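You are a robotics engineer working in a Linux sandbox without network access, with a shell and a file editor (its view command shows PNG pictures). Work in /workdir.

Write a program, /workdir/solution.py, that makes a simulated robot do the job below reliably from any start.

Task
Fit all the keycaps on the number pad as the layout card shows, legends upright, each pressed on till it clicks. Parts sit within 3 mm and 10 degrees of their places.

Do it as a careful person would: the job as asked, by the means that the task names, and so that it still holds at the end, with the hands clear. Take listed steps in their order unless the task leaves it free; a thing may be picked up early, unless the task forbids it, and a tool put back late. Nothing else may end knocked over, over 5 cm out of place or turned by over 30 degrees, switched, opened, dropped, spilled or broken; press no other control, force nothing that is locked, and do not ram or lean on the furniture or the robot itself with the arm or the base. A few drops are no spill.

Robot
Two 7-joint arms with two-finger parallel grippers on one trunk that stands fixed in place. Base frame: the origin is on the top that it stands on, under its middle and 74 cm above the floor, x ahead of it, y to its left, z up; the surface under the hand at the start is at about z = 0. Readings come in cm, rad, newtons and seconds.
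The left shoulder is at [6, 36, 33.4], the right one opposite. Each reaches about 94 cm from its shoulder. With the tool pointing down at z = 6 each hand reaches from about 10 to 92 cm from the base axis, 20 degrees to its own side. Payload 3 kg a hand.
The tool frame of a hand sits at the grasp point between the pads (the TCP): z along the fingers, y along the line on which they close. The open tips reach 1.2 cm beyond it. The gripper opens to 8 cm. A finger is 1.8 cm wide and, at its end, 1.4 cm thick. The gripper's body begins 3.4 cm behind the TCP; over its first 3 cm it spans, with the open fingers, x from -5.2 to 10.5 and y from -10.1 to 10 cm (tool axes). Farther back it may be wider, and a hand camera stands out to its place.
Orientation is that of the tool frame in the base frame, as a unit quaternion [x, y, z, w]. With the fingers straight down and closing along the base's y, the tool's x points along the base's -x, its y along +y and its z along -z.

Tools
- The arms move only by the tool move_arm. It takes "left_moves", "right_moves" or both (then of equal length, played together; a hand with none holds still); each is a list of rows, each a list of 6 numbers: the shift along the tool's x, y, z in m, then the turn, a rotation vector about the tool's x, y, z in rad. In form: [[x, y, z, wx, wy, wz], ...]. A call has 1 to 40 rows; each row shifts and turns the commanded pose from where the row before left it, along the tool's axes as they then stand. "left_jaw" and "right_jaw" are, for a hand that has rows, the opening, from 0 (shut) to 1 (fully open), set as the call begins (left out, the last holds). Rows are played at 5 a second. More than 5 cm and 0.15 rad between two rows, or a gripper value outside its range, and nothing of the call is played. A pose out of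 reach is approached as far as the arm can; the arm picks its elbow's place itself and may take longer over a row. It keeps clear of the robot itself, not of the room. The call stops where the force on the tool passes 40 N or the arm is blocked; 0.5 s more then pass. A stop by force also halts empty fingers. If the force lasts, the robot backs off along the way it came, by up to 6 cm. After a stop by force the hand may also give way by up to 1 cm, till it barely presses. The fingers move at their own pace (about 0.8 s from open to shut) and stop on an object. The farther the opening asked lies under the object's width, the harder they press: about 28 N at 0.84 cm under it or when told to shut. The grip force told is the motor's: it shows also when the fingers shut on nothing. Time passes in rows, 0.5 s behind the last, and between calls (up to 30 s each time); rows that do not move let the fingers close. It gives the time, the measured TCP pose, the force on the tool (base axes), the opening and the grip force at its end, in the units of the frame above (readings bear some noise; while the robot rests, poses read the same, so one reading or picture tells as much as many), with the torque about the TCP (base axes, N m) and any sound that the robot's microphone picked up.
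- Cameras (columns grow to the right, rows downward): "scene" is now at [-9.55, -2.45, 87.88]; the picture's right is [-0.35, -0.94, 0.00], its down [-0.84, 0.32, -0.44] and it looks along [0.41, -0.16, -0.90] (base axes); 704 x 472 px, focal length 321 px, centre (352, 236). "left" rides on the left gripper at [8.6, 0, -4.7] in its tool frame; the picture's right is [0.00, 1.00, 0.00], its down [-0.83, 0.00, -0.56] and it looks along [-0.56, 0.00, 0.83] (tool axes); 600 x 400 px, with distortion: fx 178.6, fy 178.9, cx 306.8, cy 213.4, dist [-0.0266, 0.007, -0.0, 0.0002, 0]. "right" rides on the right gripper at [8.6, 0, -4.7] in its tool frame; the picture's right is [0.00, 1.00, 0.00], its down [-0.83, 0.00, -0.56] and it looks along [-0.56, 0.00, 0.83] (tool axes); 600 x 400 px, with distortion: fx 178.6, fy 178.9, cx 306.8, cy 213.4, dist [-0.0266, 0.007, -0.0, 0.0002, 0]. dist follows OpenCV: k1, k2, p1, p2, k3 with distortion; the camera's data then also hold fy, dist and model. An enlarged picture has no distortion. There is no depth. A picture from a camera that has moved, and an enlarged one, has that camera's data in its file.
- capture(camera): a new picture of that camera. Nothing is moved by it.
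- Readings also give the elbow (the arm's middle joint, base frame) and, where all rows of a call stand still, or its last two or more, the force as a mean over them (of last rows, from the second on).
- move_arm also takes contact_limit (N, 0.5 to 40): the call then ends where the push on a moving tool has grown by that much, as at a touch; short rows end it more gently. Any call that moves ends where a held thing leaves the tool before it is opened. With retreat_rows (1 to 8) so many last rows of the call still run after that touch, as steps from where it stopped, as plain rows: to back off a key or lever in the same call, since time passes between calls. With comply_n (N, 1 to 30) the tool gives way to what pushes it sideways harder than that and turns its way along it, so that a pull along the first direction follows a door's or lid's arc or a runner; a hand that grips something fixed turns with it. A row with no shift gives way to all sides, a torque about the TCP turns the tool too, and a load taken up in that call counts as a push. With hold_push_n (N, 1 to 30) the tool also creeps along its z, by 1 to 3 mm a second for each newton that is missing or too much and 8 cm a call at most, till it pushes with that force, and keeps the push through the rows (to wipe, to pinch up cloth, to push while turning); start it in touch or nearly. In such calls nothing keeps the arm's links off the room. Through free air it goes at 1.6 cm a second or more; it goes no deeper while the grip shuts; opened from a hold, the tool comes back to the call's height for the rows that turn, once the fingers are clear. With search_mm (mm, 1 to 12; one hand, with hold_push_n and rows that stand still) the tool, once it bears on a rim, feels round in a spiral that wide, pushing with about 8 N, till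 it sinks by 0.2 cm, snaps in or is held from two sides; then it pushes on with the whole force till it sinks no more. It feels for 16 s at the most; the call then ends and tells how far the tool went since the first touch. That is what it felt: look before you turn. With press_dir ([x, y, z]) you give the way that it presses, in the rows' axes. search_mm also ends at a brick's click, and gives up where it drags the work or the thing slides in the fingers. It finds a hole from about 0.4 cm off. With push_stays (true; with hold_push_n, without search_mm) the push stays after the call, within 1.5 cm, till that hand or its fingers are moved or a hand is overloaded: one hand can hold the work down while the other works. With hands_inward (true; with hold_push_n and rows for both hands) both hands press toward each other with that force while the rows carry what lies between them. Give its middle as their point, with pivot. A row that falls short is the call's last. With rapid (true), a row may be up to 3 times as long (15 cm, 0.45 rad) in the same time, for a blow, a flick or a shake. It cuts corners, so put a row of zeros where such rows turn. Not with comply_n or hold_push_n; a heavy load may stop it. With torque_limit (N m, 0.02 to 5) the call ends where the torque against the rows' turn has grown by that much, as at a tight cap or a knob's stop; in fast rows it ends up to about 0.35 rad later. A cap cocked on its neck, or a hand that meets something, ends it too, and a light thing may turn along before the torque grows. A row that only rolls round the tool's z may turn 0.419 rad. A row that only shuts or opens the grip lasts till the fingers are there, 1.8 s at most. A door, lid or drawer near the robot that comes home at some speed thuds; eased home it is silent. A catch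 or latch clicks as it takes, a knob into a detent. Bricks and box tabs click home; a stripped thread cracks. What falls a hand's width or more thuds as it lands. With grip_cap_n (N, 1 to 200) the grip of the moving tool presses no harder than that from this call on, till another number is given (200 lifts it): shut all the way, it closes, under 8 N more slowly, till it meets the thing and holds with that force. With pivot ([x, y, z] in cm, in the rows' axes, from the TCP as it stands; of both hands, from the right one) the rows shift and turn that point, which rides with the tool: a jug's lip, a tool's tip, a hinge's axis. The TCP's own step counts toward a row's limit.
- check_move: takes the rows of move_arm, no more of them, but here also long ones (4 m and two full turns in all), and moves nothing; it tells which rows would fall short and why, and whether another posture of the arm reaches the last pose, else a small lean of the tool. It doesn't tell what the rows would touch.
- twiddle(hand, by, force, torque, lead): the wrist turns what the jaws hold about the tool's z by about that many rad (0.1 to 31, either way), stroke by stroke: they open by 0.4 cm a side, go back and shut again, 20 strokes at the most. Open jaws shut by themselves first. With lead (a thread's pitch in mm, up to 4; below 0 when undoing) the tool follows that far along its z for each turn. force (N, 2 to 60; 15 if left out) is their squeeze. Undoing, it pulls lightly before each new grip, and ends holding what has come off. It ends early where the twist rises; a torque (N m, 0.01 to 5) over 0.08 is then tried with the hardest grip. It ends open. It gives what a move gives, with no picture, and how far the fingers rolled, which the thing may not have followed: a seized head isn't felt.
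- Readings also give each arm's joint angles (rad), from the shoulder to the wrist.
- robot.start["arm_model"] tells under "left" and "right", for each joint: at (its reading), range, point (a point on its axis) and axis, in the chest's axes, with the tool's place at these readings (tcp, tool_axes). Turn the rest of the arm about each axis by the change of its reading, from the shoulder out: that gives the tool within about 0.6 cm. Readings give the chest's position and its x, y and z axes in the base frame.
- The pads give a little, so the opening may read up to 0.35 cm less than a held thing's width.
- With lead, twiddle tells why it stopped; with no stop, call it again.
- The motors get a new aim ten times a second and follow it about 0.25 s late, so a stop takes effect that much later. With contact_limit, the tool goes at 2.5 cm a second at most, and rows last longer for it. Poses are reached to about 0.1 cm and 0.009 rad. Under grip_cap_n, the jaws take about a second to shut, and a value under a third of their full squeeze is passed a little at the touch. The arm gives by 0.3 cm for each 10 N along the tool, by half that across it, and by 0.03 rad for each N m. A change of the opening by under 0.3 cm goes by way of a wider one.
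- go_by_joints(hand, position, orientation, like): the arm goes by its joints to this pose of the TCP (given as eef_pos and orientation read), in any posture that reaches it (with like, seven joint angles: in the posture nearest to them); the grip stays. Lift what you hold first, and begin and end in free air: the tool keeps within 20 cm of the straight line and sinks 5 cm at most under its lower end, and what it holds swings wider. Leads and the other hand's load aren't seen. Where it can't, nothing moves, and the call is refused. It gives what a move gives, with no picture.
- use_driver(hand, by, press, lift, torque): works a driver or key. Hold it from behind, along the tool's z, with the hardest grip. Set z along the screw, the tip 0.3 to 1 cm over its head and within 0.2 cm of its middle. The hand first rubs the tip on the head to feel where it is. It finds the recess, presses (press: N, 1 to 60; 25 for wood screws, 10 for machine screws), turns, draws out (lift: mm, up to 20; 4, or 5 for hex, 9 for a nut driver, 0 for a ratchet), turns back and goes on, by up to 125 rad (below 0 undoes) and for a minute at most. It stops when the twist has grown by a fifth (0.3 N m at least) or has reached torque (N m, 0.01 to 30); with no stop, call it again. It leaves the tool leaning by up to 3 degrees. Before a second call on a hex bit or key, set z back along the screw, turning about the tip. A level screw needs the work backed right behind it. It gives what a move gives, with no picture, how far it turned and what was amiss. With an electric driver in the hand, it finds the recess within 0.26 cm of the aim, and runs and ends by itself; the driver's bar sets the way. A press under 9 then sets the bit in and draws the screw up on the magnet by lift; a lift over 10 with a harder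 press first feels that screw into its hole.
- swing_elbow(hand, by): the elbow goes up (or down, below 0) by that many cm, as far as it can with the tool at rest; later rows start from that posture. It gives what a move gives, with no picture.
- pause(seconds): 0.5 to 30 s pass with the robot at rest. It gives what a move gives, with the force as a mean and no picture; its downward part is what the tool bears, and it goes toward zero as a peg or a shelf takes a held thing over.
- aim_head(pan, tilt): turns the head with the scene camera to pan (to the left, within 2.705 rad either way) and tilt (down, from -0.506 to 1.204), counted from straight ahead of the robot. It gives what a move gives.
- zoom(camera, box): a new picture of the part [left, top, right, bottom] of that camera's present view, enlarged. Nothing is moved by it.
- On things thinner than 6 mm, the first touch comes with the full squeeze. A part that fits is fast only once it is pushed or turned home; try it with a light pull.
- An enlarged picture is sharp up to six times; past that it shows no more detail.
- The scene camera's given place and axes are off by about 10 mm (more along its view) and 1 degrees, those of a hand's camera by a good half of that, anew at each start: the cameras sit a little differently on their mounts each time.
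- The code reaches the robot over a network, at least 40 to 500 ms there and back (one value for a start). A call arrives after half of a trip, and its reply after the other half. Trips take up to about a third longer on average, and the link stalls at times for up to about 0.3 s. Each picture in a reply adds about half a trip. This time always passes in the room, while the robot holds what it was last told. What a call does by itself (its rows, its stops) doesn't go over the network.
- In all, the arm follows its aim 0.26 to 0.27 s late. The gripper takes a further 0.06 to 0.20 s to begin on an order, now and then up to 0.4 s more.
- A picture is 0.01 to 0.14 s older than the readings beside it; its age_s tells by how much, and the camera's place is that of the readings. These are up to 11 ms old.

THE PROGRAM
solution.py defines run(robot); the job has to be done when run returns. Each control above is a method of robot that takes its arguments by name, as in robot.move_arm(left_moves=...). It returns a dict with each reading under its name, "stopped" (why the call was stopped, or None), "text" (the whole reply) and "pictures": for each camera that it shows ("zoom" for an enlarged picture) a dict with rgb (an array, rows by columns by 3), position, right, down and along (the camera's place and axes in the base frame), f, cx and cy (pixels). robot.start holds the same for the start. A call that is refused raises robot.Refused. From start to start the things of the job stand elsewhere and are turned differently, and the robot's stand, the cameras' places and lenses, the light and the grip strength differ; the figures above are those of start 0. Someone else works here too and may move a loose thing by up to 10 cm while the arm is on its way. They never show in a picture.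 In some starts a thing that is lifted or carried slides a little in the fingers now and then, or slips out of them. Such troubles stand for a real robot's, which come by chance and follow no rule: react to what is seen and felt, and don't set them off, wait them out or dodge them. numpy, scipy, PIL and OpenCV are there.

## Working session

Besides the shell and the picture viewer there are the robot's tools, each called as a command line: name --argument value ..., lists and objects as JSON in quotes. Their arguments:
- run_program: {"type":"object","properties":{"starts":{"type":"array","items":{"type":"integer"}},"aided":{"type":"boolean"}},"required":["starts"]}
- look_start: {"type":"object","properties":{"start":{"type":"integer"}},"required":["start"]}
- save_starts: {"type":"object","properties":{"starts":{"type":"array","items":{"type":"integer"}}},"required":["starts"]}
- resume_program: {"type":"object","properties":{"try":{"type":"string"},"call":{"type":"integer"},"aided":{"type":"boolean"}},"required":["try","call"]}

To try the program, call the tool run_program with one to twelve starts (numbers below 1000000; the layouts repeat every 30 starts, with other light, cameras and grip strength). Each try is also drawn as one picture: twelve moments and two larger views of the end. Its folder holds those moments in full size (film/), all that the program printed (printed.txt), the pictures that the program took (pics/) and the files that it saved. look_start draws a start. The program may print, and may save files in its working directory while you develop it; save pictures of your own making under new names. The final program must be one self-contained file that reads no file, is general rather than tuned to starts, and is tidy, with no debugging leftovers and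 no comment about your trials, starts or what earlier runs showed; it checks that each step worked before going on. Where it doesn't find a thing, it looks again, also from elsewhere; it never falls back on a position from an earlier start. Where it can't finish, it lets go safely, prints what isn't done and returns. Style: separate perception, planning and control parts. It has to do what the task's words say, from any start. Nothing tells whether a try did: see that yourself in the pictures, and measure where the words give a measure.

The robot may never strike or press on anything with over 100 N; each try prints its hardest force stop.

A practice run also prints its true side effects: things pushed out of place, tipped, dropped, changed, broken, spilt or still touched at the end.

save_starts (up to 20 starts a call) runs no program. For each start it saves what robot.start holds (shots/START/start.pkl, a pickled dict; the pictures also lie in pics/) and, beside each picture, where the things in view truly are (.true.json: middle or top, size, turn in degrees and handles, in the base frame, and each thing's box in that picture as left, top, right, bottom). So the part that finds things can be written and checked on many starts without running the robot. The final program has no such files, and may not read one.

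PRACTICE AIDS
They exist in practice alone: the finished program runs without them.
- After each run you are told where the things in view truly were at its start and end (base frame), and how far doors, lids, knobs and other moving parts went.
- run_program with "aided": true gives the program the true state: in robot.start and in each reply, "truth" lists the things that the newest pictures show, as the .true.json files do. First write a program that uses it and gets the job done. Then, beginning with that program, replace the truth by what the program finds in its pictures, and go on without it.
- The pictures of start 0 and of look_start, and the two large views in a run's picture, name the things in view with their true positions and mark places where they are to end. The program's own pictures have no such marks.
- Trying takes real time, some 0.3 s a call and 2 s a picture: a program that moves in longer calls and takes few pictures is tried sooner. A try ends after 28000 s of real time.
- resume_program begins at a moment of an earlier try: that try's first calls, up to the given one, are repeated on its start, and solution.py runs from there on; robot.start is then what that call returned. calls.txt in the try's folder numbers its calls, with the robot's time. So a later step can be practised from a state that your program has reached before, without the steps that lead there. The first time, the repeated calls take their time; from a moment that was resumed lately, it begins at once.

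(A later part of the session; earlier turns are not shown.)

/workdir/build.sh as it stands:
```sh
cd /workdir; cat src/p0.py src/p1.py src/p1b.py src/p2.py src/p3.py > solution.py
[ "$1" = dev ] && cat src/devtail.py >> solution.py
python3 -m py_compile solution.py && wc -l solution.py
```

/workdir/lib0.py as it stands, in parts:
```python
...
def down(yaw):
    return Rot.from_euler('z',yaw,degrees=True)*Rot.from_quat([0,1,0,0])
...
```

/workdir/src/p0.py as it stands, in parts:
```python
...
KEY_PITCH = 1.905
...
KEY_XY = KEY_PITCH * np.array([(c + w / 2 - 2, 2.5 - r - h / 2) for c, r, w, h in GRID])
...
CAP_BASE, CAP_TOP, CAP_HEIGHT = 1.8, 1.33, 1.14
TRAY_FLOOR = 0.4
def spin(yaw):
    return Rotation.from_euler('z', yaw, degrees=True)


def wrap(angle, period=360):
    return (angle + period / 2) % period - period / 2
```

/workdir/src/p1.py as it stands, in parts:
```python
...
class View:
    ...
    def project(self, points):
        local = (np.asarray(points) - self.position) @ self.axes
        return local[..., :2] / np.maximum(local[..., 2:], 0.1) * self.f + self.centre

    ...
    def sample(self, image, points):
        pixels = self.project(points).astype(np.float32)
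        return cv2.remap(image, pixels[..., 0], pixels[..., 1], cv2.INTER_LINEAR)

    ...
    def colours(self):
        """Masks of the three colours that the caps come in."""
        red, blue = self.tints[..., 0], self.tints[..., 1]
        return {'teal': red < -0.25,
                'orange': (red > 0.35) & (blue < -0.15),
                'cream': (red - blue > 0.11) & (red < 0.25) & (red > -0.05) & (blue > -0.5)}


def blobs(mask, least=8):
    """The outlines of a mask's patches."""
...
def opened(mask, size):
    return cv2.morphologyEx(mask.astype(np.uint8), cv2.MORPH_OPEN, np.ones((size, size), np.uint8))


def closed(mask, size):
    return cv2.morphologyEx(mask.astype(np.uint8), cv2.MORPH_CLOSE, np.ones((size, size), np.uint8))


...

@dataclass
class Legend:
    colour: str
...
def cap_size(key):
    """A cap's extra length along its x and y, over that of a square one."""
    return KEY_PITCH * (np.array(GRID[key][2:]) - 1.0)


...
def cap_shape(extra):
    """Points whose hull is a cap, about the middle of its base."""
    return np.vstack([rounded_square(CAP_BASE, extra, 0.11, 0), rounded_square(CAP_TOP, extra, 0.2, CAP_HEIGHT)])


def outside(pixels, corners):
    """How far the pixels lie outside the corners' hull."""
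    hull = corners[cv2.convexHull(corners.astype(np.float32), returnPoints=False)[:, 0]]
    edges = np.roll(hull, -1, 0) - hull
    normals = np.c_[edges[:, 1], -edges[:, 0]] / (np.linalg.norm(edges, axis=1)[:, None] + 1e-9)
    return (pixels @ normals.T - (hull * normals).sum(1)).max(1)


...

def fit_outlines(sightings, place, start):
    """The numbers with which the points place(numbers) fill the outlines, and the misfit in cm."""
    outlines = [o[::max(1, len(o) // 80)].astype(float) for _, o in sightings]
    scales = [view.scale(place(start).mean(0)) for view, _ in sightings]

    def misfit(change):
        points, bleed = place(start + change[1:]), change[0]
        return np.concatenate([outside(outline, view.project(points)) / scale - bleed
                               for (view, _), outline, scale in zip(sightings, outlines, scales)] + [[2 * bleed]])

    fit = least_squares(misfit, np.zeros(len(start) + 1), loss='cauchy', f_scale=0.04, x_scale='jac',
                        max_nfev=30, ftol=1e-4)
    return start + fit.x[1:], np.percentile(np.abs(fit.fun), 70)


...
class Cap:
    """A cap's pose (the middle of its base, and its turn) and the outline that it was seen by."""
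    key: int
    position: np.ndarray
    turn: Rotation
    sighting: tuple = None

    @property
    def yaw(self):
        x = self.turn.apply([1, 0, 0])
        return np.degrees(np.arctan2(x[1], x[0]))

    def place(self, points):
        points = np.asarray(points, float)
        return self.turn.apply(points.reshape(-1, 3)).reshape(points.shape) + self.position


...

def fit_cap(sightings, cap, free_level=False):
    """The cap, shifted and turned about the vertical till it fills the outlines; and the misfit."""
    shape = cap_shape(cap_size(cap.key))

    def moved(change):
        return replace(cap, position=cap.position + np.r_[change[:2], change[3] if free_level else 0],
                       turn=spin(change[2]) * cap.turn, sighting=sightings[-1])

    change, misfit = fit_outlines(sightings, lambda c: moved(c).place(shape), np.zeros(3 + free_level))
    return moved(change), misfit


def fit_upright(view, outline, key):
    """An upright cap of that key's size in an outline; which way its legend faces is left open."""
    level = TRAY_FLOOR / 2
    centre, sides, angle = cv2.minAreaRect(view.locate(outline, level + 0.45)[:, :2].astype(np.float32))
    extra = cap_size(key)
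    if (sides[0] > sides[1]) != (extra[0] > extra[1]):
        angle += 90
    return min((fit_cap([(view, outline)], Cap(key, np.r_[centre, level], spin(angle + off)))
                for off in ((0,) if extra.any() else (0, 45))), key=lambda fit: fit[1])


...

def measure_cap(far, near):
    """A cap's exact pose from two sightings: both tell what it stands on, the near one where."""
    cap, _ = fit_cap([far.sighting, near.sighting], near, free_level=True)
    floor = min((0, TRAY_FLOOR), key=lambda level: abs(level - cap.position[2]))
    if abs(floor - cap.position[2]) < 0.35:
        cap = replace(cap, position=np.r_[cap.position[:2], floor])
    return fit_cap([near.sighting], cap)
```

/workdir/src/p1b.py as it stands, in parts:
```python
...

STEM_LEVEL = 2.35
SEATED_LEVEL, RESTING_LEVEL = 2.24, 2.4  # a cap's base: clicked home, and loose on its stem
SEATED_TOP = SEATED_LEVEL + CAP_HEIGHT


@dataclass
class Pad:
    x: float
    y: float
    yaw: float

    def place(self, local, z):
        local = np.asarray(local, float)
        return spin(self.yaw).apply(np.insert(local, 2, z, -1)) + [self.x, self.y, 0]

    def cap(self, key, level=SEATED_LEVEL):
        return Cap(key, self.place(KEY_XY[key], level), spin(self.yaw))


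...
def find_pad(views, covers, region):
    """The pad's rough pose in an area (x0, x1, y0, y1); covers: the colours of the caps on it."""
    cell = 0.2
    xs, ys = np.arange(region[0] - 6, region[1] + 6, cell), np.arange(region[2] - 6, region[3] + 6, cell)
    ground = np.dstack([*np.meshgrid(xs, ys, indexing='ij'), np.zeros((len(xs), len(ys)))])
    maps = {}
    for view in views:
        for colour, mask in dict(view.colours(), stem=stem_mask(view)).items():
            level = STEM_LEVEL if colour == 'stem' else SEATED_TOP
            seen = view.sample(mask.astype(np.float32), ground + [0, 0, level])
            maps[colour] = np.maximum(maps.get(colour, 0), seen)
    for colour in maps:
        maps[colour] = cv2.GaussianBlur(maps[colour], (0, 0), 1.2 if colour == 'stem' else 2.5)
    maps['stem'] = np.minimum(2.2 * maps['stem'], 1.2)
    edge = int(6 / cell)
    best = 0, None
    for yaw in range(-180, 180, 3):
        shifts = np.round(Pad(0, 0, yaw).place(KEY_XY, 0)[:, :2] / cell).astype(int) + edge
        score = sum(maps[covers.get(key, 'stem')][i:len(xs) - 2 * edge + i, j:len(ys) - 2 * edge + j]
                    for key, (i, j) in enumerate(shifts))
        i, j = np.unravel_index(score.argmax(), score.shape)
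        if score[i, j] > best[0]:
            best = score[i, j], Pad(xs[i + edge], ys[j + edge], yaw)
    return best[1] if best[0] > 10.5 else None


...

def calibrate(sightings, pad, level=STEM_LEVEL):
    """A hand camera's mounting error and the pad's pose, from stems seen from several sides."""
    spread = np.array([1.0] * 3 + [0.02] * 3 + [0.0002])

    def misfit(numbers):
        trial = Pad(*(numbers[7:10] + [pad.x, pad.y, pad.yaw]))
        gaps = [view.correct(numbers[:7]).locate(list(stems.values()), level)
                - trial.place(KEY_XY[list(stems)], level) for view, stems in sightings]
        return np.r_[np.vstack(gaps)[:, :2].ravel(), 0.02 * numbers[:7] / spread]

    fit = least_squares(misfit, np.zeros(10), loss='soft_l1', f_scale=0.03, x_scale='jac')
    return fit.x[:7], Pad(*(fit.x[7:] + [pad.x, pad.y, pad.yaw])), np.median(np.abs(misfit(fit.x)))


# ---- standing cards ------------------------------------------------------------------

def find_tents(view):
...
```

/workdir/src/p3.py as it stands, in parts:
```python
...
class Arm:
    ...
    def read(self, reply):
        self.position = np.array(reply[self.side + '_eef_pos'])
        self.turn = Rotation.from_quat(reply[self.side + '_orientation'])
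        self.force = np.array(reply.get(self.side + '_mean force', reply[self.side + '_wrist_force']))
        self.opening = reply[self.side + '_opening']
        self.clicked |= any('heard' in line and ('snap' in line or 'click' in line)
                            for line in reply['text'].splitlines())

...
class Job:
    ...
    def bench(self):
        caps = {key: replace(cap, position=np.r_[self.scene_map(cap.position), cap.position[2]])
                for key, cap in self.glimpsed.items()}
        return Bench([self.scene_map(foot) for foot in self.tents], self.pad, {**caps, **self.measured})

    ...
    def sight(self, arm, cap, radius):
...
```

```bash
cd /workdir; cat > src/p2.py <<'E'

# ======================================================================================
# Planning
# ======================================================================================

# A hand's pose is an array: the TCP's x, y, z, its yaw, and its pitch from pointing down.
# At yaw 0 the camera is on the robot's side; a pitch above 0 raises the camera.
SHOULDERS = {'left': np.array([6.0, 36.0, 33.4]), 'right': np.array([6.0, -36.0, 33.4])}
OUTWARD = {'left': 1, 'right': -1}
CENTRE = np.array([28.0, 0, 0])

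# Parts of the hand, in the tool's axes.
CAMERA = np.array([8.6, 0, -4.7])
TIPS = np.array([0, 0, 1.2])
PINCH = np.array([-0.7, 0, 1.2])
PRESS = np.array([-0.9, 0, 1.2])

PITCH = 15  # leaning thus, the fingers dip between seated caps with a corner only
GRIP_DEPTH = 0.4
CLEAR_LEVEL = 4.6  # whatever travels over the work top stays above this
TENT_HEIGHT, TENT_DEPTH, TENT_MARGIN = 27.0, 19.5, 1.3


def attitude(yaw, pitch):
    return spin(yaw) * Rotation.from_quat([0, 1, 0, 0]) * Rotation.from_euler('y', pitch, degrees=True)


def pose_at(point, yaw, pitch, part):
    """The hand's pose that brings a part of it to a point."""
    return np.r_[point - attitude(yaw, pitch).apply(part), yaw, pitch]


def parts_at(pose, parts):
    return attitude(*pose[3:]).apply(parts) + pose[:3]


def raised(pose, by):
    return pose + [0, 0, by, 0, 0]


def drawn_back(pose, by):
    """The pose drawn back along the fingers, and raised clear of the work."""
    pose = np.r_[parts_at(pose, [0, 0, -by]), pose[3:]]
    return raised(pose, max(0, CLEAR_LEVEL - parts_at(pose, finger_points(0))[:, 2].min()))


def box_points(xs, ys, zs):
    return np.array(np.meshgrid(xs, ys, zs)).reshape(3, -1).T


def finger_points(opening):
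    half = np.vstack([box_points([-0.9, 0, 0.9], opening / 2 + np.array([0, 0.7, 1.4]), [1.2]),
                      box_points([-0.9, 0.9], opening / 2 + np.array([0, 1.6]), [0.2]),
                      box_points([-0.9, 0, 0.9], [opening / 2 + 1.9], [-0.7]),
                      box_points([-1, 0, 1], [opening / 2 + 2.6], [-3.4])])
    return np.vstack([half, half * [1, -1, 1]])


HAND = np.vstack([box_points([-2.4, 2.4], np.linspace(-10.3, 10.3, 13), [-3.4]),
                  box_points([-3.2, 3.2], np.linspace(-10.3, 10.3, 13), [-6.5, -10]),
                  box_points([-5.2], np.linspace(-2.6, 2.6, 5), [-4.47, -5.6, -6.8, -8.2, -10]),
                  box_points([7.4, 9.6], [-1.4, 0, 1.4], [-4.0]), box_points([10.9], [-1.4, 0, 1.4], [-5.5, -7.5]),
                  [(5.2 * np.cos(a), 5.2 * np.sin(a), z) for a in np.radians(range(0, 360, 30))
                   for z in range(-28, -11, 4)]])
# The robot keeps these points of the hand that far from the arms' columns, and 6 cm less from the mast.
GUARDED = np.array([[0, 0, -6.1], [8.6, 0, -6.3], [0, 8, -6], [0, -8, -6], [0, 0, -20]])
GUARDS = np.array([15.8, 12.1, 13.0, 13.0, 15.0]) - np.array([[0], [0], [6]])
POSTS = np.array([SHOULDERS['left'][:2], SHOULDERS['right'][:2], [0, 0]])


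def tent_gap(points, foot):
    """How far the points stay from a folded card that stands behind its foot line."""
    along = (foot[1] - foot[0]) / np.linalg.norm(foot[1] - foot[0])
    offset = points[:, :2] - foot.mean(0)
    sideways = abs(offset @ along) - np.linalg.norm(foot[1] - foot[0]) / 2
    depth = abs(offset @ [along[1], -along[0]] - TENT_DEPTH / 2)
    slope = TENT_DEPTH / 2 / TENT_HEIGHT
    front = (depth - slope * (TENT_HEIGHT - points[:, 2])) / np.hypot(1, slope)
    return np.hypot(np.maximum(front, 0), np.maximum(sideways, 0)) + np.minimum(np.maximum(front, sideways), 0)


class Bench:
    """What stands on the work top: the folded cards, and the low things as upright blocks."""

    def __init__(self, tents, trays, pad, seated, caps):
        self.tents, self.pad, self.caps = tents, pad, caps
        blocks = [('tray', tray.place([0, 0], TRAY_FLOOR), tray.yaw, [8.7, 8.7]) for tray in trays]
        blocks += [('rim', tray.place(8.7 * spin(side).apply([1, 0, 0])[:2], 0.9), tray.yaw + side, [0.6, 9.2])
                   for tray in trays for side in (0, 90, 180, 270)]
        blocks += [('pad', pad.place([0, 0.45], 1.6), pad.yaw, [4.6, 5.95]),
                   ('stems', pad.place([0, 0], STEM_LEVEL), pad.yaw, [3.7, 4.65])]
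        blocks += [('seated', pad.place(KEY_XY[key], PRESSED_TOP - 0.08), pad.yaw, 0.95 + cap_size(key) / 2)
                   for key in seated]
        for key, cap in caps.items():
            shape = spin(-cap.yaw).apply(cap.points - cap.middle)
            blocks.append((str(key), cap.middle + [0, 0, shape[:, 2].max()], cap.yaw, abs(shape[:, :2]).max(0) + 0.05))
        self.names, self.tops, yaws, self.halves = (np.array(column) for column in zip(*blocks))
        self.axes = Rotation.from_euler('z', yaws[:, None], degrees=True).as_matrix()[:, :2, :2]

    def covering(self, points):
        """For each point, which blocks it lies over."""
        local = np.einsum('nmi,mij->nmj', np.atleast_2d(points)[:, None, :2] - self.tops[:, :2], self.axes)
        return (abs(local) < self.halves).all(2)

    def over(self, name, point):
        return self.covering(point)[0, self.names == name].any()

    def floor(self, point):
        return TRAY_FLOOR if self.over('tray', point) else 0.0

    def height(self, points, but=None):
        """The level of what lies under each point, leaving out the loose cap of one key."""
        return np.where(self.covering(points) & (self.names != str(but)), self.tops[:, 2], 0).max(1)

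    def shortfall(self, pose, opening, key):
        """How much higher a hand that is down at a cap must be to clear all else."""
        points = parts_at(pose, np.vstack([HAND, finger_points(opening)]))
        points = points[points[:, 2] < 6]
        return (self.height(points, key) + 0.15 - points[:, 2]).max()

    def room(self, pose, opening=3.0):
        """The hand's room, beyond the margins, from the standing cards and the robot's columns."""
        points = parts_at(pose, np.vstack([GUARDED, HAND, finger_points(opening)]))
        posts = np.linalg.norm(points[:len(GUARDED), :2] - POSTS[:, None], axis=2) - GUARDS
        return min([3 * posts.min()] + [tent_gap(points, foot).min() - TENT_MARGIN for foot in self.tents])

    def open_ground(self, point):
        """Whether a loose cap could lie at a point."""
        return (0 < point[0] < 58 and abs(point[1]) < 50 and all(
            tent_gap(np.array([[x, point[1], 0]]), foot)[0] > -0.5 for foot in self.tents for x in (point[0], point[0] - 8)))


def wrist_yaw(side, point, yaw):
    """That yaw as the wrist can take it at a point, and its margin to the wrist's stops."""
    offset = point[:2] - SHOULDERS[side][:2]
    easiest = np.degrees(np.arctan2(offset[1], offset[0])) - 45 * OUTWARD[side]
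    turn = wrap(yaw - easiest)
    return easiest + turn, 164 - abs(turn)


def for_arm(side, pose):
    return np.r_[pose[:3], wrist_yaw(side, pose, pose[3])[0], pose[4]]


def strain(side, pose):
    """How awkward a pose is for an arm: 0 is easy, infinite is out of the question."""
    root = parts_at(pose, [0, 0, -20.7])
    along = (pose[:3] - root) / 20.7
    crank = (SHOULDERS[side] - root) * [1, 1, 0]
    crank -= along * (crank @ along)
    crank /= np.linalg.norm(crank) + 1e-9
    reach, margin = np.linalg.norm(root + 8.8 * crank - SHOULDERS[side]), wrist_yaw(side, pose, pose[3])[1]
    if not 21.5 < reach < 70.5 or margin < 6 or crank[2] < -0.5:
        return np.inf
    return max(0, 30 - reach) / 6 + max(0, reach - 60) / 6 + max(0, 60 - margin) / 30 + 3 * max(0, -0.3 - crank[2])


def routes(bench, start, goal):
    """Ways from one pose to another that keep clear of the tall things, simplest first."""
    def shifted(pose, x, y, lift):
        aside = (parts_at(pose, [0, 0, 10]) - pose[:3])[:2]
        return np.r_[x + aside[0], y + aside[1], max(start[2], goal[2]) + lift, pose[3:]]

    ends = start, goal
    backs = [drawn_back(pose, 8) for pose in ends]
    between = np.clip((start[1] + goal[1]) / 2, -8, 8)
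    ways = [[], [shifted(pose, min(pose[0], 31), pose[1], 0) for pose in ends],
            [shifted(pose, 26, between, 2) for pose in ends], backs,
            [backs[0], *(shifted(pose, 26, between, 10) for pose in ends), backs[1]],
            [raised(pose, max(0, TENT_HEIGHT + 5 - pose[2])) for pose in ends]]
    least = min(0, bench.room(start) - 0.1, bench.room(goal) - 0.1)
    for way in ways:
        poses = [start] + way + [goal]
        if all(bench.room(pose) > least for a, b in zip(poses, poses[1:])
               for pose in np.linspace(a, b, 2 + int(abs(a - b)[:3].max() / 2 + abs(a - b)[3:].max() / 10))):
            yield poses[1:]


def cheapest_first(options):
    return sorted((option for option in options if option[0] < np.inf), key=lambda option: option[0])


# ---- taking and laying down caps -----------------------------------------------------

@dataclass
class Grip:
    """A way to take a cap."""
    twist: float  # the hand's yaw against the cap's
    pitch: float
    width: float  # of the cap between the fingers
    part: np.ndarray  # of the fingers; it comes over the cap's middle
    level: float  # and lies that much higher

    @property
    def opening(self):
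        return self.width + 0.8

    def pose(self, side, cap):
        return for_arm(side, pose_at(cap.middle + [0, 0, self.level], cap.yaw + self.twist, self.pitch, self.part))


def hover_pose(pose, key):
    """From the pose that lays a cap on its stem, the one that shows the stem beneath it."""
    return drawn_back(raised(pose, 2.0), 1.2 + 0.8 * cap_size(key).sum())


def seating_grips(bench, side, cap):
    """Shallow grips with which the arm can put the cap straight on its stem, with their costs."""
    for twist in (0, 90, 180, 270):
        extra = cap_size(cap.key)[0 if twist % 180 else 1]
        grip = Grip(twist, PITCH, 1.4 + extra, PINCH, CAP_HEIGHT / 2 - GRIP_DEPTH)
        take, put = grip.pose(side, cap), grip.pose(side, bench.pad.cap(cap.key))
        room = min(bench.room(take, grip.opening), bench.room(put, grip.opening))
        if room > 0 and bench.shortfall(take, grip.opening, cap.key) < 0:
            yield (strain(side, take) + strain(side, put) + max(0, 4 - room) / 2 + extra
                   + abs(take[3] - put[3]) / 400), grip


def righting_pitch(up):
    """The hand's pitch that sets a held cap most upright, and the tilt that is left; up: in the tool's axes."""
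    pitches = np.arange(-28, 51)
    lifts = -up[2] * np.cos(np.radians(pitches)) + up[0] * np.sin(np.radians(pitches))
    return pitches[lifts.argmax()], np.degrees(np.arccos(min(lifts.max(), 1)))


def fetching_grips(bench, side, cap):
    """Deep grips, also askew, to take a cap out of a tight place or to turn it over, with their costs."""
    axes, top = cap.turn.as_matrix(), cap.points[:, 2].max()
    for twist in range(0, 360, 15):
        closing = spin(cap.yaw + twist).apply([0, 1, 0])
        askew = np.degrees(np.arccos(min(abs(closing @ axes).max(), 1)))
        lengthwise = abs(closing @ axes[:, :2]) @ cap_size(cap.key) / KEY_PITCH
        if lengthwise > 0.6 and askew > 25:
            continue
        for pitch in (PITCH, 0, -14, 35, 45, 49, 52, 55) + (() if cap.sighting else (-28,)):
            grip = Grip(twist, pitch, np.ptp(cap.points @ closing) + (0 if cap.sighting else 0.2), TIPS, -0.15)
            grip.level += max(0, bench.shortfall(grip.pose(side, cap), grip.opening, cap.key))
            take = grip.pose(side, cap)
            low, room = parts_at(take, finger_points(0))[:, 2].min(), bench.room(take, grip.opening)
            if room > -0.5 and low < min(top - 0.3, cap.middle[2] + 0.45):
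                tilt = righting_pitch(attitude(*take[3:]).inv().apply(axes[:, 2]))[1]
                yield (strain(side, take) + max(0, 2.5 - room) + askew / 15 + abs(pitch) / 60 + tilt / 20
                       + 5 * max(0, low - cap.middle[2]) + lengthwise * axes[2, 2]), grip


def free_spots(bench, key):
    """Level places in the middle of the work top, roomiest first."""
    spots = box_points(np.arange(14, 38.0), np.arange(-24, 25.0), [0])
    spots[:, 2] = bench.height(spots)
    level, room = spots[:, 2] <= TRAY_FLOOR, np.zeros(len(spots))
    for radius in np.arange(1, 5.1, 0.5):
        for angle in range(0, 360, 20):
            level &= bench.height(spots + spin(angle).apply([radius, 0, 0])) == spots[:, 2]
        room[level] = radius
    chosen = []
    for i in np.argsort(np.linalg.norm(spots - CENTRE, axis=1) / 10 - room):
        if room[i] > 1.9 + cap_size(key).sum() / 2 and all(np.linalg.norm(spots[i] - spot) > 3 for spot in chosen):
            chosen.append(spots[i])
    return chosen[:12]


def laying_poses(bench, side, held, opening, start):
    """Poses that set a held cap down on a free spot as upright as can be, best first."""
    pitch = righting_pitch(held.turn.apply([0, 0, 1]))[0]
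    options = []
    for rank, spot in enumerate(free_spots(bench, held.key)):
        for yaw in range(0, 360, 30):
            pose = for_arm(side, pose_at(spot, yaw, pitch, held.middle))
            pose = raised(pose, spot[2] - parts_at(pose, held.points)[:, 2].min())
            short, room = max(0, bench.shortfall(pose, opening + 0.5, held.key)), bench.room(pose, opening)
            if short < 0.6 and room > 1:
                options.append((strain(side, pose) + rank / 4 + 3 * short + abs(pose[3] - start[3]) / 150
                                + max(0, 6 - room) / 3, raised(pose, short)))
    return [pose for _, pose in cheapest_first(options)]


def pressing_poses(bench, side, key):
    """Poses over a cap that lies on its stem, from which to look at it and press it."""
    top = bench.pad.place(KEY_XY[key], RESTING_LEVEL + CAP_HEIGHT + 3)
    poses = [for_arm(side, pose_at(top, bench.pad.yaw + twist, PITCH, PRESS)) for twist in (0, 90, 180, 270)]
    return [pose for _, pose in cheapest_first((strain(side, pose), pose) for pose in poses
                                               if bench.room(raised(pose, -3.5)) > 0)]


# ---- looking with a hand's camera ----------------------------------------------------

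def looking_poses(bench, side, point, eyes, start):
    """Poses that bring the camera to one of the eyes (the earlier the better) with the point in sight."""
    options = []
    for rank, eye in enumerate(eyes):
        for yaw in range(0, 360, 30):
            for pitch in (PITCH, 40):
                pose = for_arm(side, pose_at(point + eye, yaw, pitch, CAMERA))
                ray = attitude(*pose[3:]).inv().apply(-np.array(eye))
                if -1.0 < ray[0] / ray[2] < 0 and bench.room(pose) > 1.5:
                    options.append((strain(side, pose) + rank + pitch / 25 + abs(pose[3] - start[3]) / 100, pose))
    return [pose for _, pose in cheapest_first(options)]


def overhead_poses(bench, side, point, height, start):
    inward = np.clip(CENTRE - point, -height, height) * [1, 1, 0]
    return looking_poses(bench, side, point, [share * inward + [0, 0, height] for share in (0, 0.35, 0.7)], start)[:10]


def calibration_poses(bench, side):
    """Groups of poses round the pad; one of each group is to be visited."""
    centre = bench.pad.place([0, 0], 0)
    easiest = wrist_yaw(side, centre, -100 * OUTWARD[side])[0]
    groups = []
    for turn, pitch, height, aside in ((120, 15, 12, 0), (60, 15, 15, 4), (60, 5, 10, -4), (0, 15, 9, 0),
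                                       (-50, 25, 12, 4), (-50, 15, 15, -4), (-110, 15, 11, 0)):
        group = []
        for share, draw_in, lift in ((1, 0, 0), (1, 0.4, 3), (0.7, 0.4, 3), (0.7, 0.8, 6), (0.3, 0.8, 6)):
            yaw = easiest + share * turn * OUTWARD[side]
            point = centre + spin(yaw).apply([2, aside, height + lift]) + draw_in * (CENTRE - centre)
            pose = np.r_[point, yaw, pitch]
            if bench.room(pose) > 2.5 and strain(side, pose) < np.inf:
                group.append(pose)
        groups.append(group)
    return groups
E
python3 - <<'E'
import re
p='/workdir/src/p1.py'; s=open(p).read()
s=s.replace('''    """A cap's pose (the middle of its base, and its turn) and the outline that it was seen by."""''','''    """A cap's pose (the middle of its base, and its turn); if it stands upright, also its outline in a view."""''')
s=s.replace('''        x = self.turn.apply([1, 0, 0])
        return np.degrees(np.arctan2(x[1], x[0]))
''','''        """Taken from the more level one of its x and y."""
        x, y = self.turn.apply([[1, 0, 0], [0, 1, 0]])
        return np.degrees(np.arctan2(x[1], x[0]) if abs(x[2]) <= abs(y[2]) else np.arctan2(-y[0], y[1]))

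    @property
    def middle(self):
        return self.place([0, 0, CAP_HEIGHT / 2])

    @property
    def points(self):
        return self.place(cap_shape(cap_size(self.key)))
''')
a=s.index('def fit_outlines'); b=s.index('@dataclass\nclass Cap')
s=s[:a]+s[b:]
a=s.index('def fit_cap('); b=s.index('def fit_upright')
s=s[:a]+'''def fit_cap(cap):
    """The cap, shifted and turned on its level till it fills its outline; and the misfit in cm."""
    view, outline = cap.sighting
    outline, scale = outline[::max(1, len(outline) // 80)].astype(float), view.scale(cap.middle)
    shape = cap_shape(cap_size(cap.key))

    def moved(change):
        return replace(cap, position=cap.position + np.r_[change[:2], 0], turn=spin(change[2]) * cap.turn)

    def misfit(change):
        bleed = change[3]
        return np.r_[outside(outline, view.project(moved(change).place(shape))) / scale - bleed, 2 * bleed]

    fit = least_squares(misfit, np.zeros(4), loss='cauchy', f_scale=0.04, x_scale='jac', max_nfev=30, ftol=1e-4)
    return moved(fit.x), np.percentile(np.abs(fit.fun), 70)


'''+s[b:]
s=s.replace("fit_cap([(view, outline)], Cap(key, np.r_[centre, level], spin(angle + off)))","fit_cap(Cap(key, np.r_[centre, level], spin(angle + off), (view, outline)))")
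s=s[:s.index('\n\ndef measure_cap')]
open(p,'w').write(s)
p='/workdir/src/p1b.py'; s=open(p).read()
s=s.replace("STEM_LEVEL = 2.35","STEM_LEVEL = 2.3")
s=s.replace("SEATED_TOP = SEATED_LEVEL + CAP_HEIGHT\n","SEATED_TOP = SEATED_LEVEL + CAP_HEIGHT\nPRESSED_TOP = SEATED_TOP - 0.35  # at the end of the key's travel\n")
s=s.replace('''class Pad:
    x: float''','''class Frame:
    """The place and turn of something that lies flat."""
    x: float''').replace('''[self.x, self.y, 0]

    def cap''','''[self.x, self.y, 0]


class Pad(Frame):
    def cap''')
s=s.replace("def calibrate(sightings, pad, level=STEM_LEVEL):","def calibrate(sightings, pad):").replace("stems.values()), level)","stems.values()), STEM_LEVEL)").replace("KEY_XY[list(stems)], level)","KEY_XY[list(stems)], STEM_LEVEL)")
s=s.replace("best[0] > 10.5","best[0] > 8")
s=s.replace("# ---- standing cards ------------------------------------------------------------------\n",'''# ---- the rest of the work top --------------------------------------------------------

def find_trays(view):
    """The dark square trays."""
    cell = 0.25
    xs, ys = np.arange(4, 58, cell), np.arange(-48, 48, cell)
    ground = np.dstack([*np.meshgrid(xs, ys), np.full((len(ys), len(xs)), 0.6)])
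    light = view.sample(view.tints[..., 2], ground)
    trays = []
    for darkness in (0.45, 0.35, 0.6, 0.8):
        dark = opened(closed(light < -darkness, 3), 7)
        for outline in blobs(opened(cv2.fillPoly(dark, blobs(dark), 1), 13), 200 / cell ** 2):
            (x, y), sides, angle = cv2.minAreaRect((outline * cell + [xs[0], ys[0]]).astype(np.float32))
            if max(abs(np.array(sides) - 18)) < 1.3 and all(np.hypot(x - t.x, y - t.y) > 10 for t in trays):
                trays.append(Frame(x, y, angle))
    return trays

''')
open(p,'w').write(s)
E
cat > src/p1c.py <<'E'

# ---- caps that have tumbled ----------------------------------------------------------

# A cap's edges by their corners (four of the base, four of the top) and the faces that meet there.
EDGES = np.array([edge for i, j in ((0, 1), (1, 2), (2, 3), (3, 0))
                  for edge in ((i, j, i, 4), (i + 4, j + 4, i, 5), (j, j + 4, i, j))])
FACE_NORMALS = np.array([[0, -1, 0.2], [1, 0, 0.2], [0, 1, 0.2], [-1, 0, 0.2], [0, 0, -1], [0, 0, 1]], np.float32)
BEARINGS = 12


def cap_corners(key):
    """A cap's corners, about its middle."""
    signs = np.array([[-1, -1], [1, -1], [1, 1], [-1, 1]])
    return np.vstack([np.c_[signs * (side + cap_size(key)) / 2, np.full(4, z * CAP_HEIGHT)]
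                      for side, z in ((CAP_BASE - 0.04, -0.5), (CAP_TOP, 0.5))]).astype(np.float32)


class Clues:
    """For every pixel of a view, how far (in cm) it is to a colour and to an edge of each bearing."""

    def __init__(self, view, colour, point):
        self.view, scale = view, view.scale(point)
        mask = closed(opened(view.colours()[colour], 3), int(0.3 * scale))
        self.to_colour = cv2.distanceTransform(1 - mask, cv2.DIST_L2, 3) / scale
        tints = cv2.GaussianBlur(view.tints * np.float32([1, 1, 2]), (0, 0), 0.025 * scale)
        dx, dy = (cv2.Sobel(tints, cv2.CV_32F, *order) for order in ((1, 0), (0, 1)))
        strongest = (dx ** 2 + dy ** 2).argmax(2)[..., None]
        dx, dy = (np.take_along_axis(d, strongest, 2)[..., 0] for d in (dx, dy))
        grain = np.median(np.hypot(dx, dy))
        edges = cv2.Canny(*(np.int16(np.clip(100 * d / grain, -2e4, 2e4)) for d in (dx, dy)), 200, 350, L2gradient=True)
        bearing = np.degrees(np.arctan2(dy, dx)) + 90
        self.to_edge = np.array([cv2.distanceTransform(
            np.uint8((edges == 0) | (abs(wrap(bearing - 180 * b / BEARINGS, 180)) > 17)), cv2.DIST_L2, 3)
            for b in range(BEARINGS)]) / np.float32(scale)

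    def index(self, pixels):
        columns, rows = np.moveaxis(np.clip(pixels + 0.5, 0, np.array(self.to_colour.shape[::-1]) - 1).astype(int), -1, 0)
        return rows, columns

    def misfit(self, corners, middles, turns, slack):
        """For many poses of a cap at once: from 0, where its edges and colour are all there, up to 2."""
        pixels = self.view.project(middles[:, None] + corners @ turns.transpose(0, 2, 1)).astype(np.float32)
        facing = ((self.view.position - middles)[:, None] @ turns)[:, 0] @ FACE_NORMALS.T > 0.8
        starts, spans = pixels[:, EDGES[:, 0]], pixels[:, EDGES[:, 1]] - pixels[:, EDGES[:, 0]]
        weights = (facing[:, EDGES[:, 2]] | facing[:, EDGES[:, 3]]) * np.hypot(spans[..., 0], spans[..., 1])
        bearings = np.round(np.arctan2(spans[..., 1], spans[..., 0]) * BEARINGS / np.pi).astype(int) % BEARINGS
        gaps = sum(np.minimum(self.to_edge[(bearings, *self.index(starts + share * spans))], slack)
                   for share in (0.2, 0.5, 0.8)) / 3
        inner = 0.85 * pixels + 0.15 * pixels.mean(1, keepdims=True)
        return ((gaps * weights).sum(1) / weights.sum(1) + np.minimum(self.to_colour[self.index(inner)], slack).mean(1)) / slack


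def find_stray(views, key, colour, places):
    """A cap of that key's size and colour, lying in any way with its middle near one of the places.

    Gives the cap and its misfit; the search narrows a crowd of random poses down to the best one.
    """
    clues, corners = [Clues(view, colour, places.mean(0)) for view in views], cap_corners(key)
    rim = 0.35 * np.vstack([np.eye(3), -np.eye(3)])
    coloured = sum(clue.to_colour[clue.index(clue.view.project(places[:, None] + rim))].max(1) < 0.1 for clue in clues)
    places = places[coloured >= len(clues) - 1]
    if not len(places):
        return None, np.inf

    def misfits(middles, turns, slack):
        return np.concatenate([sum(clue.misfit(corners, middles[i:i + 5000], turns[i:i + 5000], slack) for clue in clues)
                               for i in range(0, len(middles), 5000)]) / len(clues)

    random = np.random.default_rng(0)
    count = int(np.clip(60 * len(places), 30000, 250000))
    middles = places[random.integers(len(places), size=count)] + random.uniform(-0.1, 0.1, (count, 3))
    turns = Rotation.from_quat(random.normal(size=(count, 4))).as_matrix()
    for crowd, slack, rounds in ((4000, 0.35, 12), (1000, 0.22, 25), (200, 0.14, 40), (40, 0.1, 80)):
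        scores = misfits(middles, turns, slack)
        best = np.argsort(scores)[:crowd]
        middles, turns, scores = middles[best], turns[best], scores[best]
        for _ in range(rounds):
            stride = slack * random.uniform(0.05, 0.6, (len(best), 1))
            shifted = middles + stride * random.normal(size=middles.shape)
            turned = Rotation.from_rotvec(1.3 * stride * random.normal(size=middles.shape)).as_matrix() @ turns
            trial = misfits(shifted, turned, slack)
            better = trial < scores
            middles[better], turns[better], scores[better] = shifted[better], turned[better], trial[better]
    turn = Rotation.from_matrix(turns[scores.argmin()])
    return Cap(key, middles[scores.argmin()] - turn.apply([0, 0, CAP_HEIGHT / 2]), turn), scores.min()
E
sed -i 's#src/p1b.py src/p2.py#src/p1b.py src/p1c.py src/p2.py#' build.sh; cat build.sh
```

```text
cd /workdir; cat src/p0.py src/p1.py src/p1b.py src/p1c.py src/p2.py src/p3.py > solution.py
[ "$1" = dev ] && cat src/devtail.py >> solution.py
python3 -m py_compile solution.py && wc -l solution.py
```

```bash
cd /workdir && ls -la . src old && cat build.sh && wc -l src/* && cat src/p0.py
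```

```text
.:
total 40752
drwxr-xr-x  9 agent agent     4096 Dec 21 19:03 .
drwxr-xr-x 22 root  root      4096 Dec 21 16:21 ..
drwxr-xr-x  2 agent agent     4096 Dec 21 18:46 __pycache__
-rw-r--r--  1 agent agent      776 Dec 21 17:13 an1.py
-rw-r--r--  1 agent agent      659 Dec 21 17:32 an2.py
-rw-r--r--  1 agent agent      200 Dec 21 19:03 build.sh
-rw-r--r--  1 agent agent     1993 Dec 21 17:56 cal.pkl
-rw-r--r--  1 agent agent      611 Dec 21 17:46 dat.py
-rw-r--r--  1 agent agent      219 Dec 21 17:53 dev.py
-rw-r--r--  1 agent agent     2197 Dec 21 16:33 geo1.py
-rw-r--r--  1 agent agent      617 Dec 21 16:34 geo2.py
-rw-r--r--  1 agent agent     1359 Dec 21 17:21 lay.py
-rw-r--r--  1 agent agent     2659 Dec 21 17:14 lib0.py
-rw-r--r--  1 agent agent     1845 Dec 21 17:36 lib1.py
-rw-r--r--  1 agent agent      641 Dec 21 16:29 mont.py
-rw-r--r--  1 agent agent 41378440 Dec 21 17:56 ob.pkl
drwxr-xr-x  2 agent agent     4096 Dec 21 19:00 old
drwxr-xr-x  2 agent agent     4096 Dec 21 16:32 pics
-rw-r--r--  1 agent agent      488 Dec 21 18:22 pv.py
-rw-r--r--  1 agent agent      637 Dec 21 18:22 rp.py
drwxr-xr-x 65 agent agent     4096 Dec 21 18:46 runs
drwxr-xr-x 32 agent agent     4096 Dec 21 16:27 shots
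-rw-r--r--  1 agent agent   126779 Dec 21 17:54 sight.pkl
-rw-r--r--  1 agent agent    60777 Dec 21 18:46 solution.py
drwxr-xr-x  2 agent agent     4096 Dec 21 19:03 src
drwxr-xr-x  3 agent agent     4096 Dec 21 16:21 start0
-rw-r--r--  1 agent agent      104 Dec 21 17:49 v1.py
-rw-r--r--  1 agent agent     1255 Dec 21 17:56 v10.py
-rw-r--r--  1 agent agent      596 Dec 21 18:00 v11.py
-rw-r--r--  1 agent agent      563 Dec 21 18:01 v12.py
-rw-r--r--  1 agent agent     1372 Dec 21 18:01 v13.py
-rw-r--r--  1 agent agent      961 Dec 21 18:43 v14.py
-rw-r--r--  1 agent agent      611 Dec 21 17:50 v2.py
-rw-r--r--  1 agent agent      513 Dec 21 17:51 v3.py
-rw-r--r--  1 agent agent      323 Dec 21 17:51 v4.py
-rw-r--r--  1 agent agent     1285 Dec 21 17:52 v5.py
-rw-r--r--  1 agent agent      931 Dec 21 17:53 v6.py
-rw-r--r--  1 agent agent     1092 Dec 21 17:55 v7.py
-rw-r--r--  1 agent agent     1007 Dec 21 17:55 v8.py
-rw-r--r--  1 agent agent     2355 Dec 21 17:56 v9.py
-rw-r--r--  1 agent agent      232 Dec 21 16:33 x1.npy

old:
total 76
drwxr-xr-x 2 agent agent  4096 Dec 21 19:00 .
drwxr-xr-x 9 agent agent  4096 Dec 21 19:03 ..
-rw-r--r-- 1 agent agent  2434 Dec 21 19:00 devtail.py
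-rw-r--r-- 1 agent agent  1192 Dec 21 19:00 p0.py
-rw-r--r-- 1 agent agent 14696 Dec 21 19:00 p1.py
-rw-r--r-- 1 agent agent  6827 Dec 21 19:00 p1b.py
-rw-r--r-- 1 agent agent 10652 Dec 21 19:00 p2.py
-rw-r--r-- 1 agent agent 23736 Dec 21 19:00 p3.py

src:
total 96
drwxr-xr-x 2 agent agent  4096 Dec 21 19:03 .
drwxr-xr-x 9 agent agent  4096 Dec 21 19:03 ..
-rw-r--r-- 1 agent agent  2434 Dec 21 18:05 devtail.py
-rw-r--r-- 1 agent agent  1192 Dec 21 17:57 p0.py
-rw-r--r-- 1 agent agent 14001 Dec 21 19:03 p1.py
-rw-r--r-- 1 agent agent  7717 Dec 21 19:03 p1b.py
-rw-r--r-- 1 agent agent  5197 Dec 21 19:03 p1c.py
-rw-r--r-- 1 agent agent 16013 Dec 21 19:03 p2.py
-rw-r--r-- 1 agent agent 23736 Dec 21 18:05 p3.py
-rw-r--r-- 1 agent agent  1819 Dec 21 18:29 x1.py
-rw-r--r-- 1 agent agent  1240 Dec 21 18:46 x2.py
cd /workdir; cat src/p0.py src/p1.py src/p1b.py src/p1c.py src/p2.py src/p3.py > solution.py
[ "$1" = dev ] && cat src/devtail.py >> solution.py
python3 -m py_compile solution.py && wc -l solution.py
   40 src/devtail.py
   33 src/p0.py
  309 src/p1.py
  177 src/p1b.py
   85 src/p1c.py
  320 src/p2.py
  515 src/p3.py
   34 src/x1.py
   20 src/x2.py
 1533 total
"""Fit the keycaps on the number pad as the layout card shows.

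Lengths are in cm and angles in degrees, in the robot's base frame, unless a name says otherwise.
"""
from dataclasses import dataclass, replace

import cv2
import numpy as np
from scipy.optimize import least_squares, linear_sum_assignment
from scipy.spatial.transform import Rotation

# ======================================================================================
# The parts
# ======================================================================================

KEY_PITCH = 1.905
# Each key's first column and row, width and height on the pad's grid of 4 by 5.
GRID = ([(c, r, 1, 1) for r in range(4) for c in range(3)]
        + [(3, 0, 1, 1), (3, 1, 1, 2), (3, 3, 1, 2), (0, 4, 2, 1), (2, 4, 1, 1)])
# Each key's middle in the pad's frame: x to the right, y toward the name.
KEY_XY = KEY_PITCH * np.array([(c + w / 2 - 2, 2.5 - r - h / 2) for c, r, w, h in GRID])
KEYS = range(len(GRID))
CAP_BASE, CAP_TOP, CAP_HEIGHT = 1.8, 1.33, 1.14
TRAY_FLOOR = 0.4


def spin(yaw):
    return Rotation.from_euler('z', yaw, degrees=True)


def wrap(angle, period=360):
    return (angle + period / 2) % period - period / 2
```

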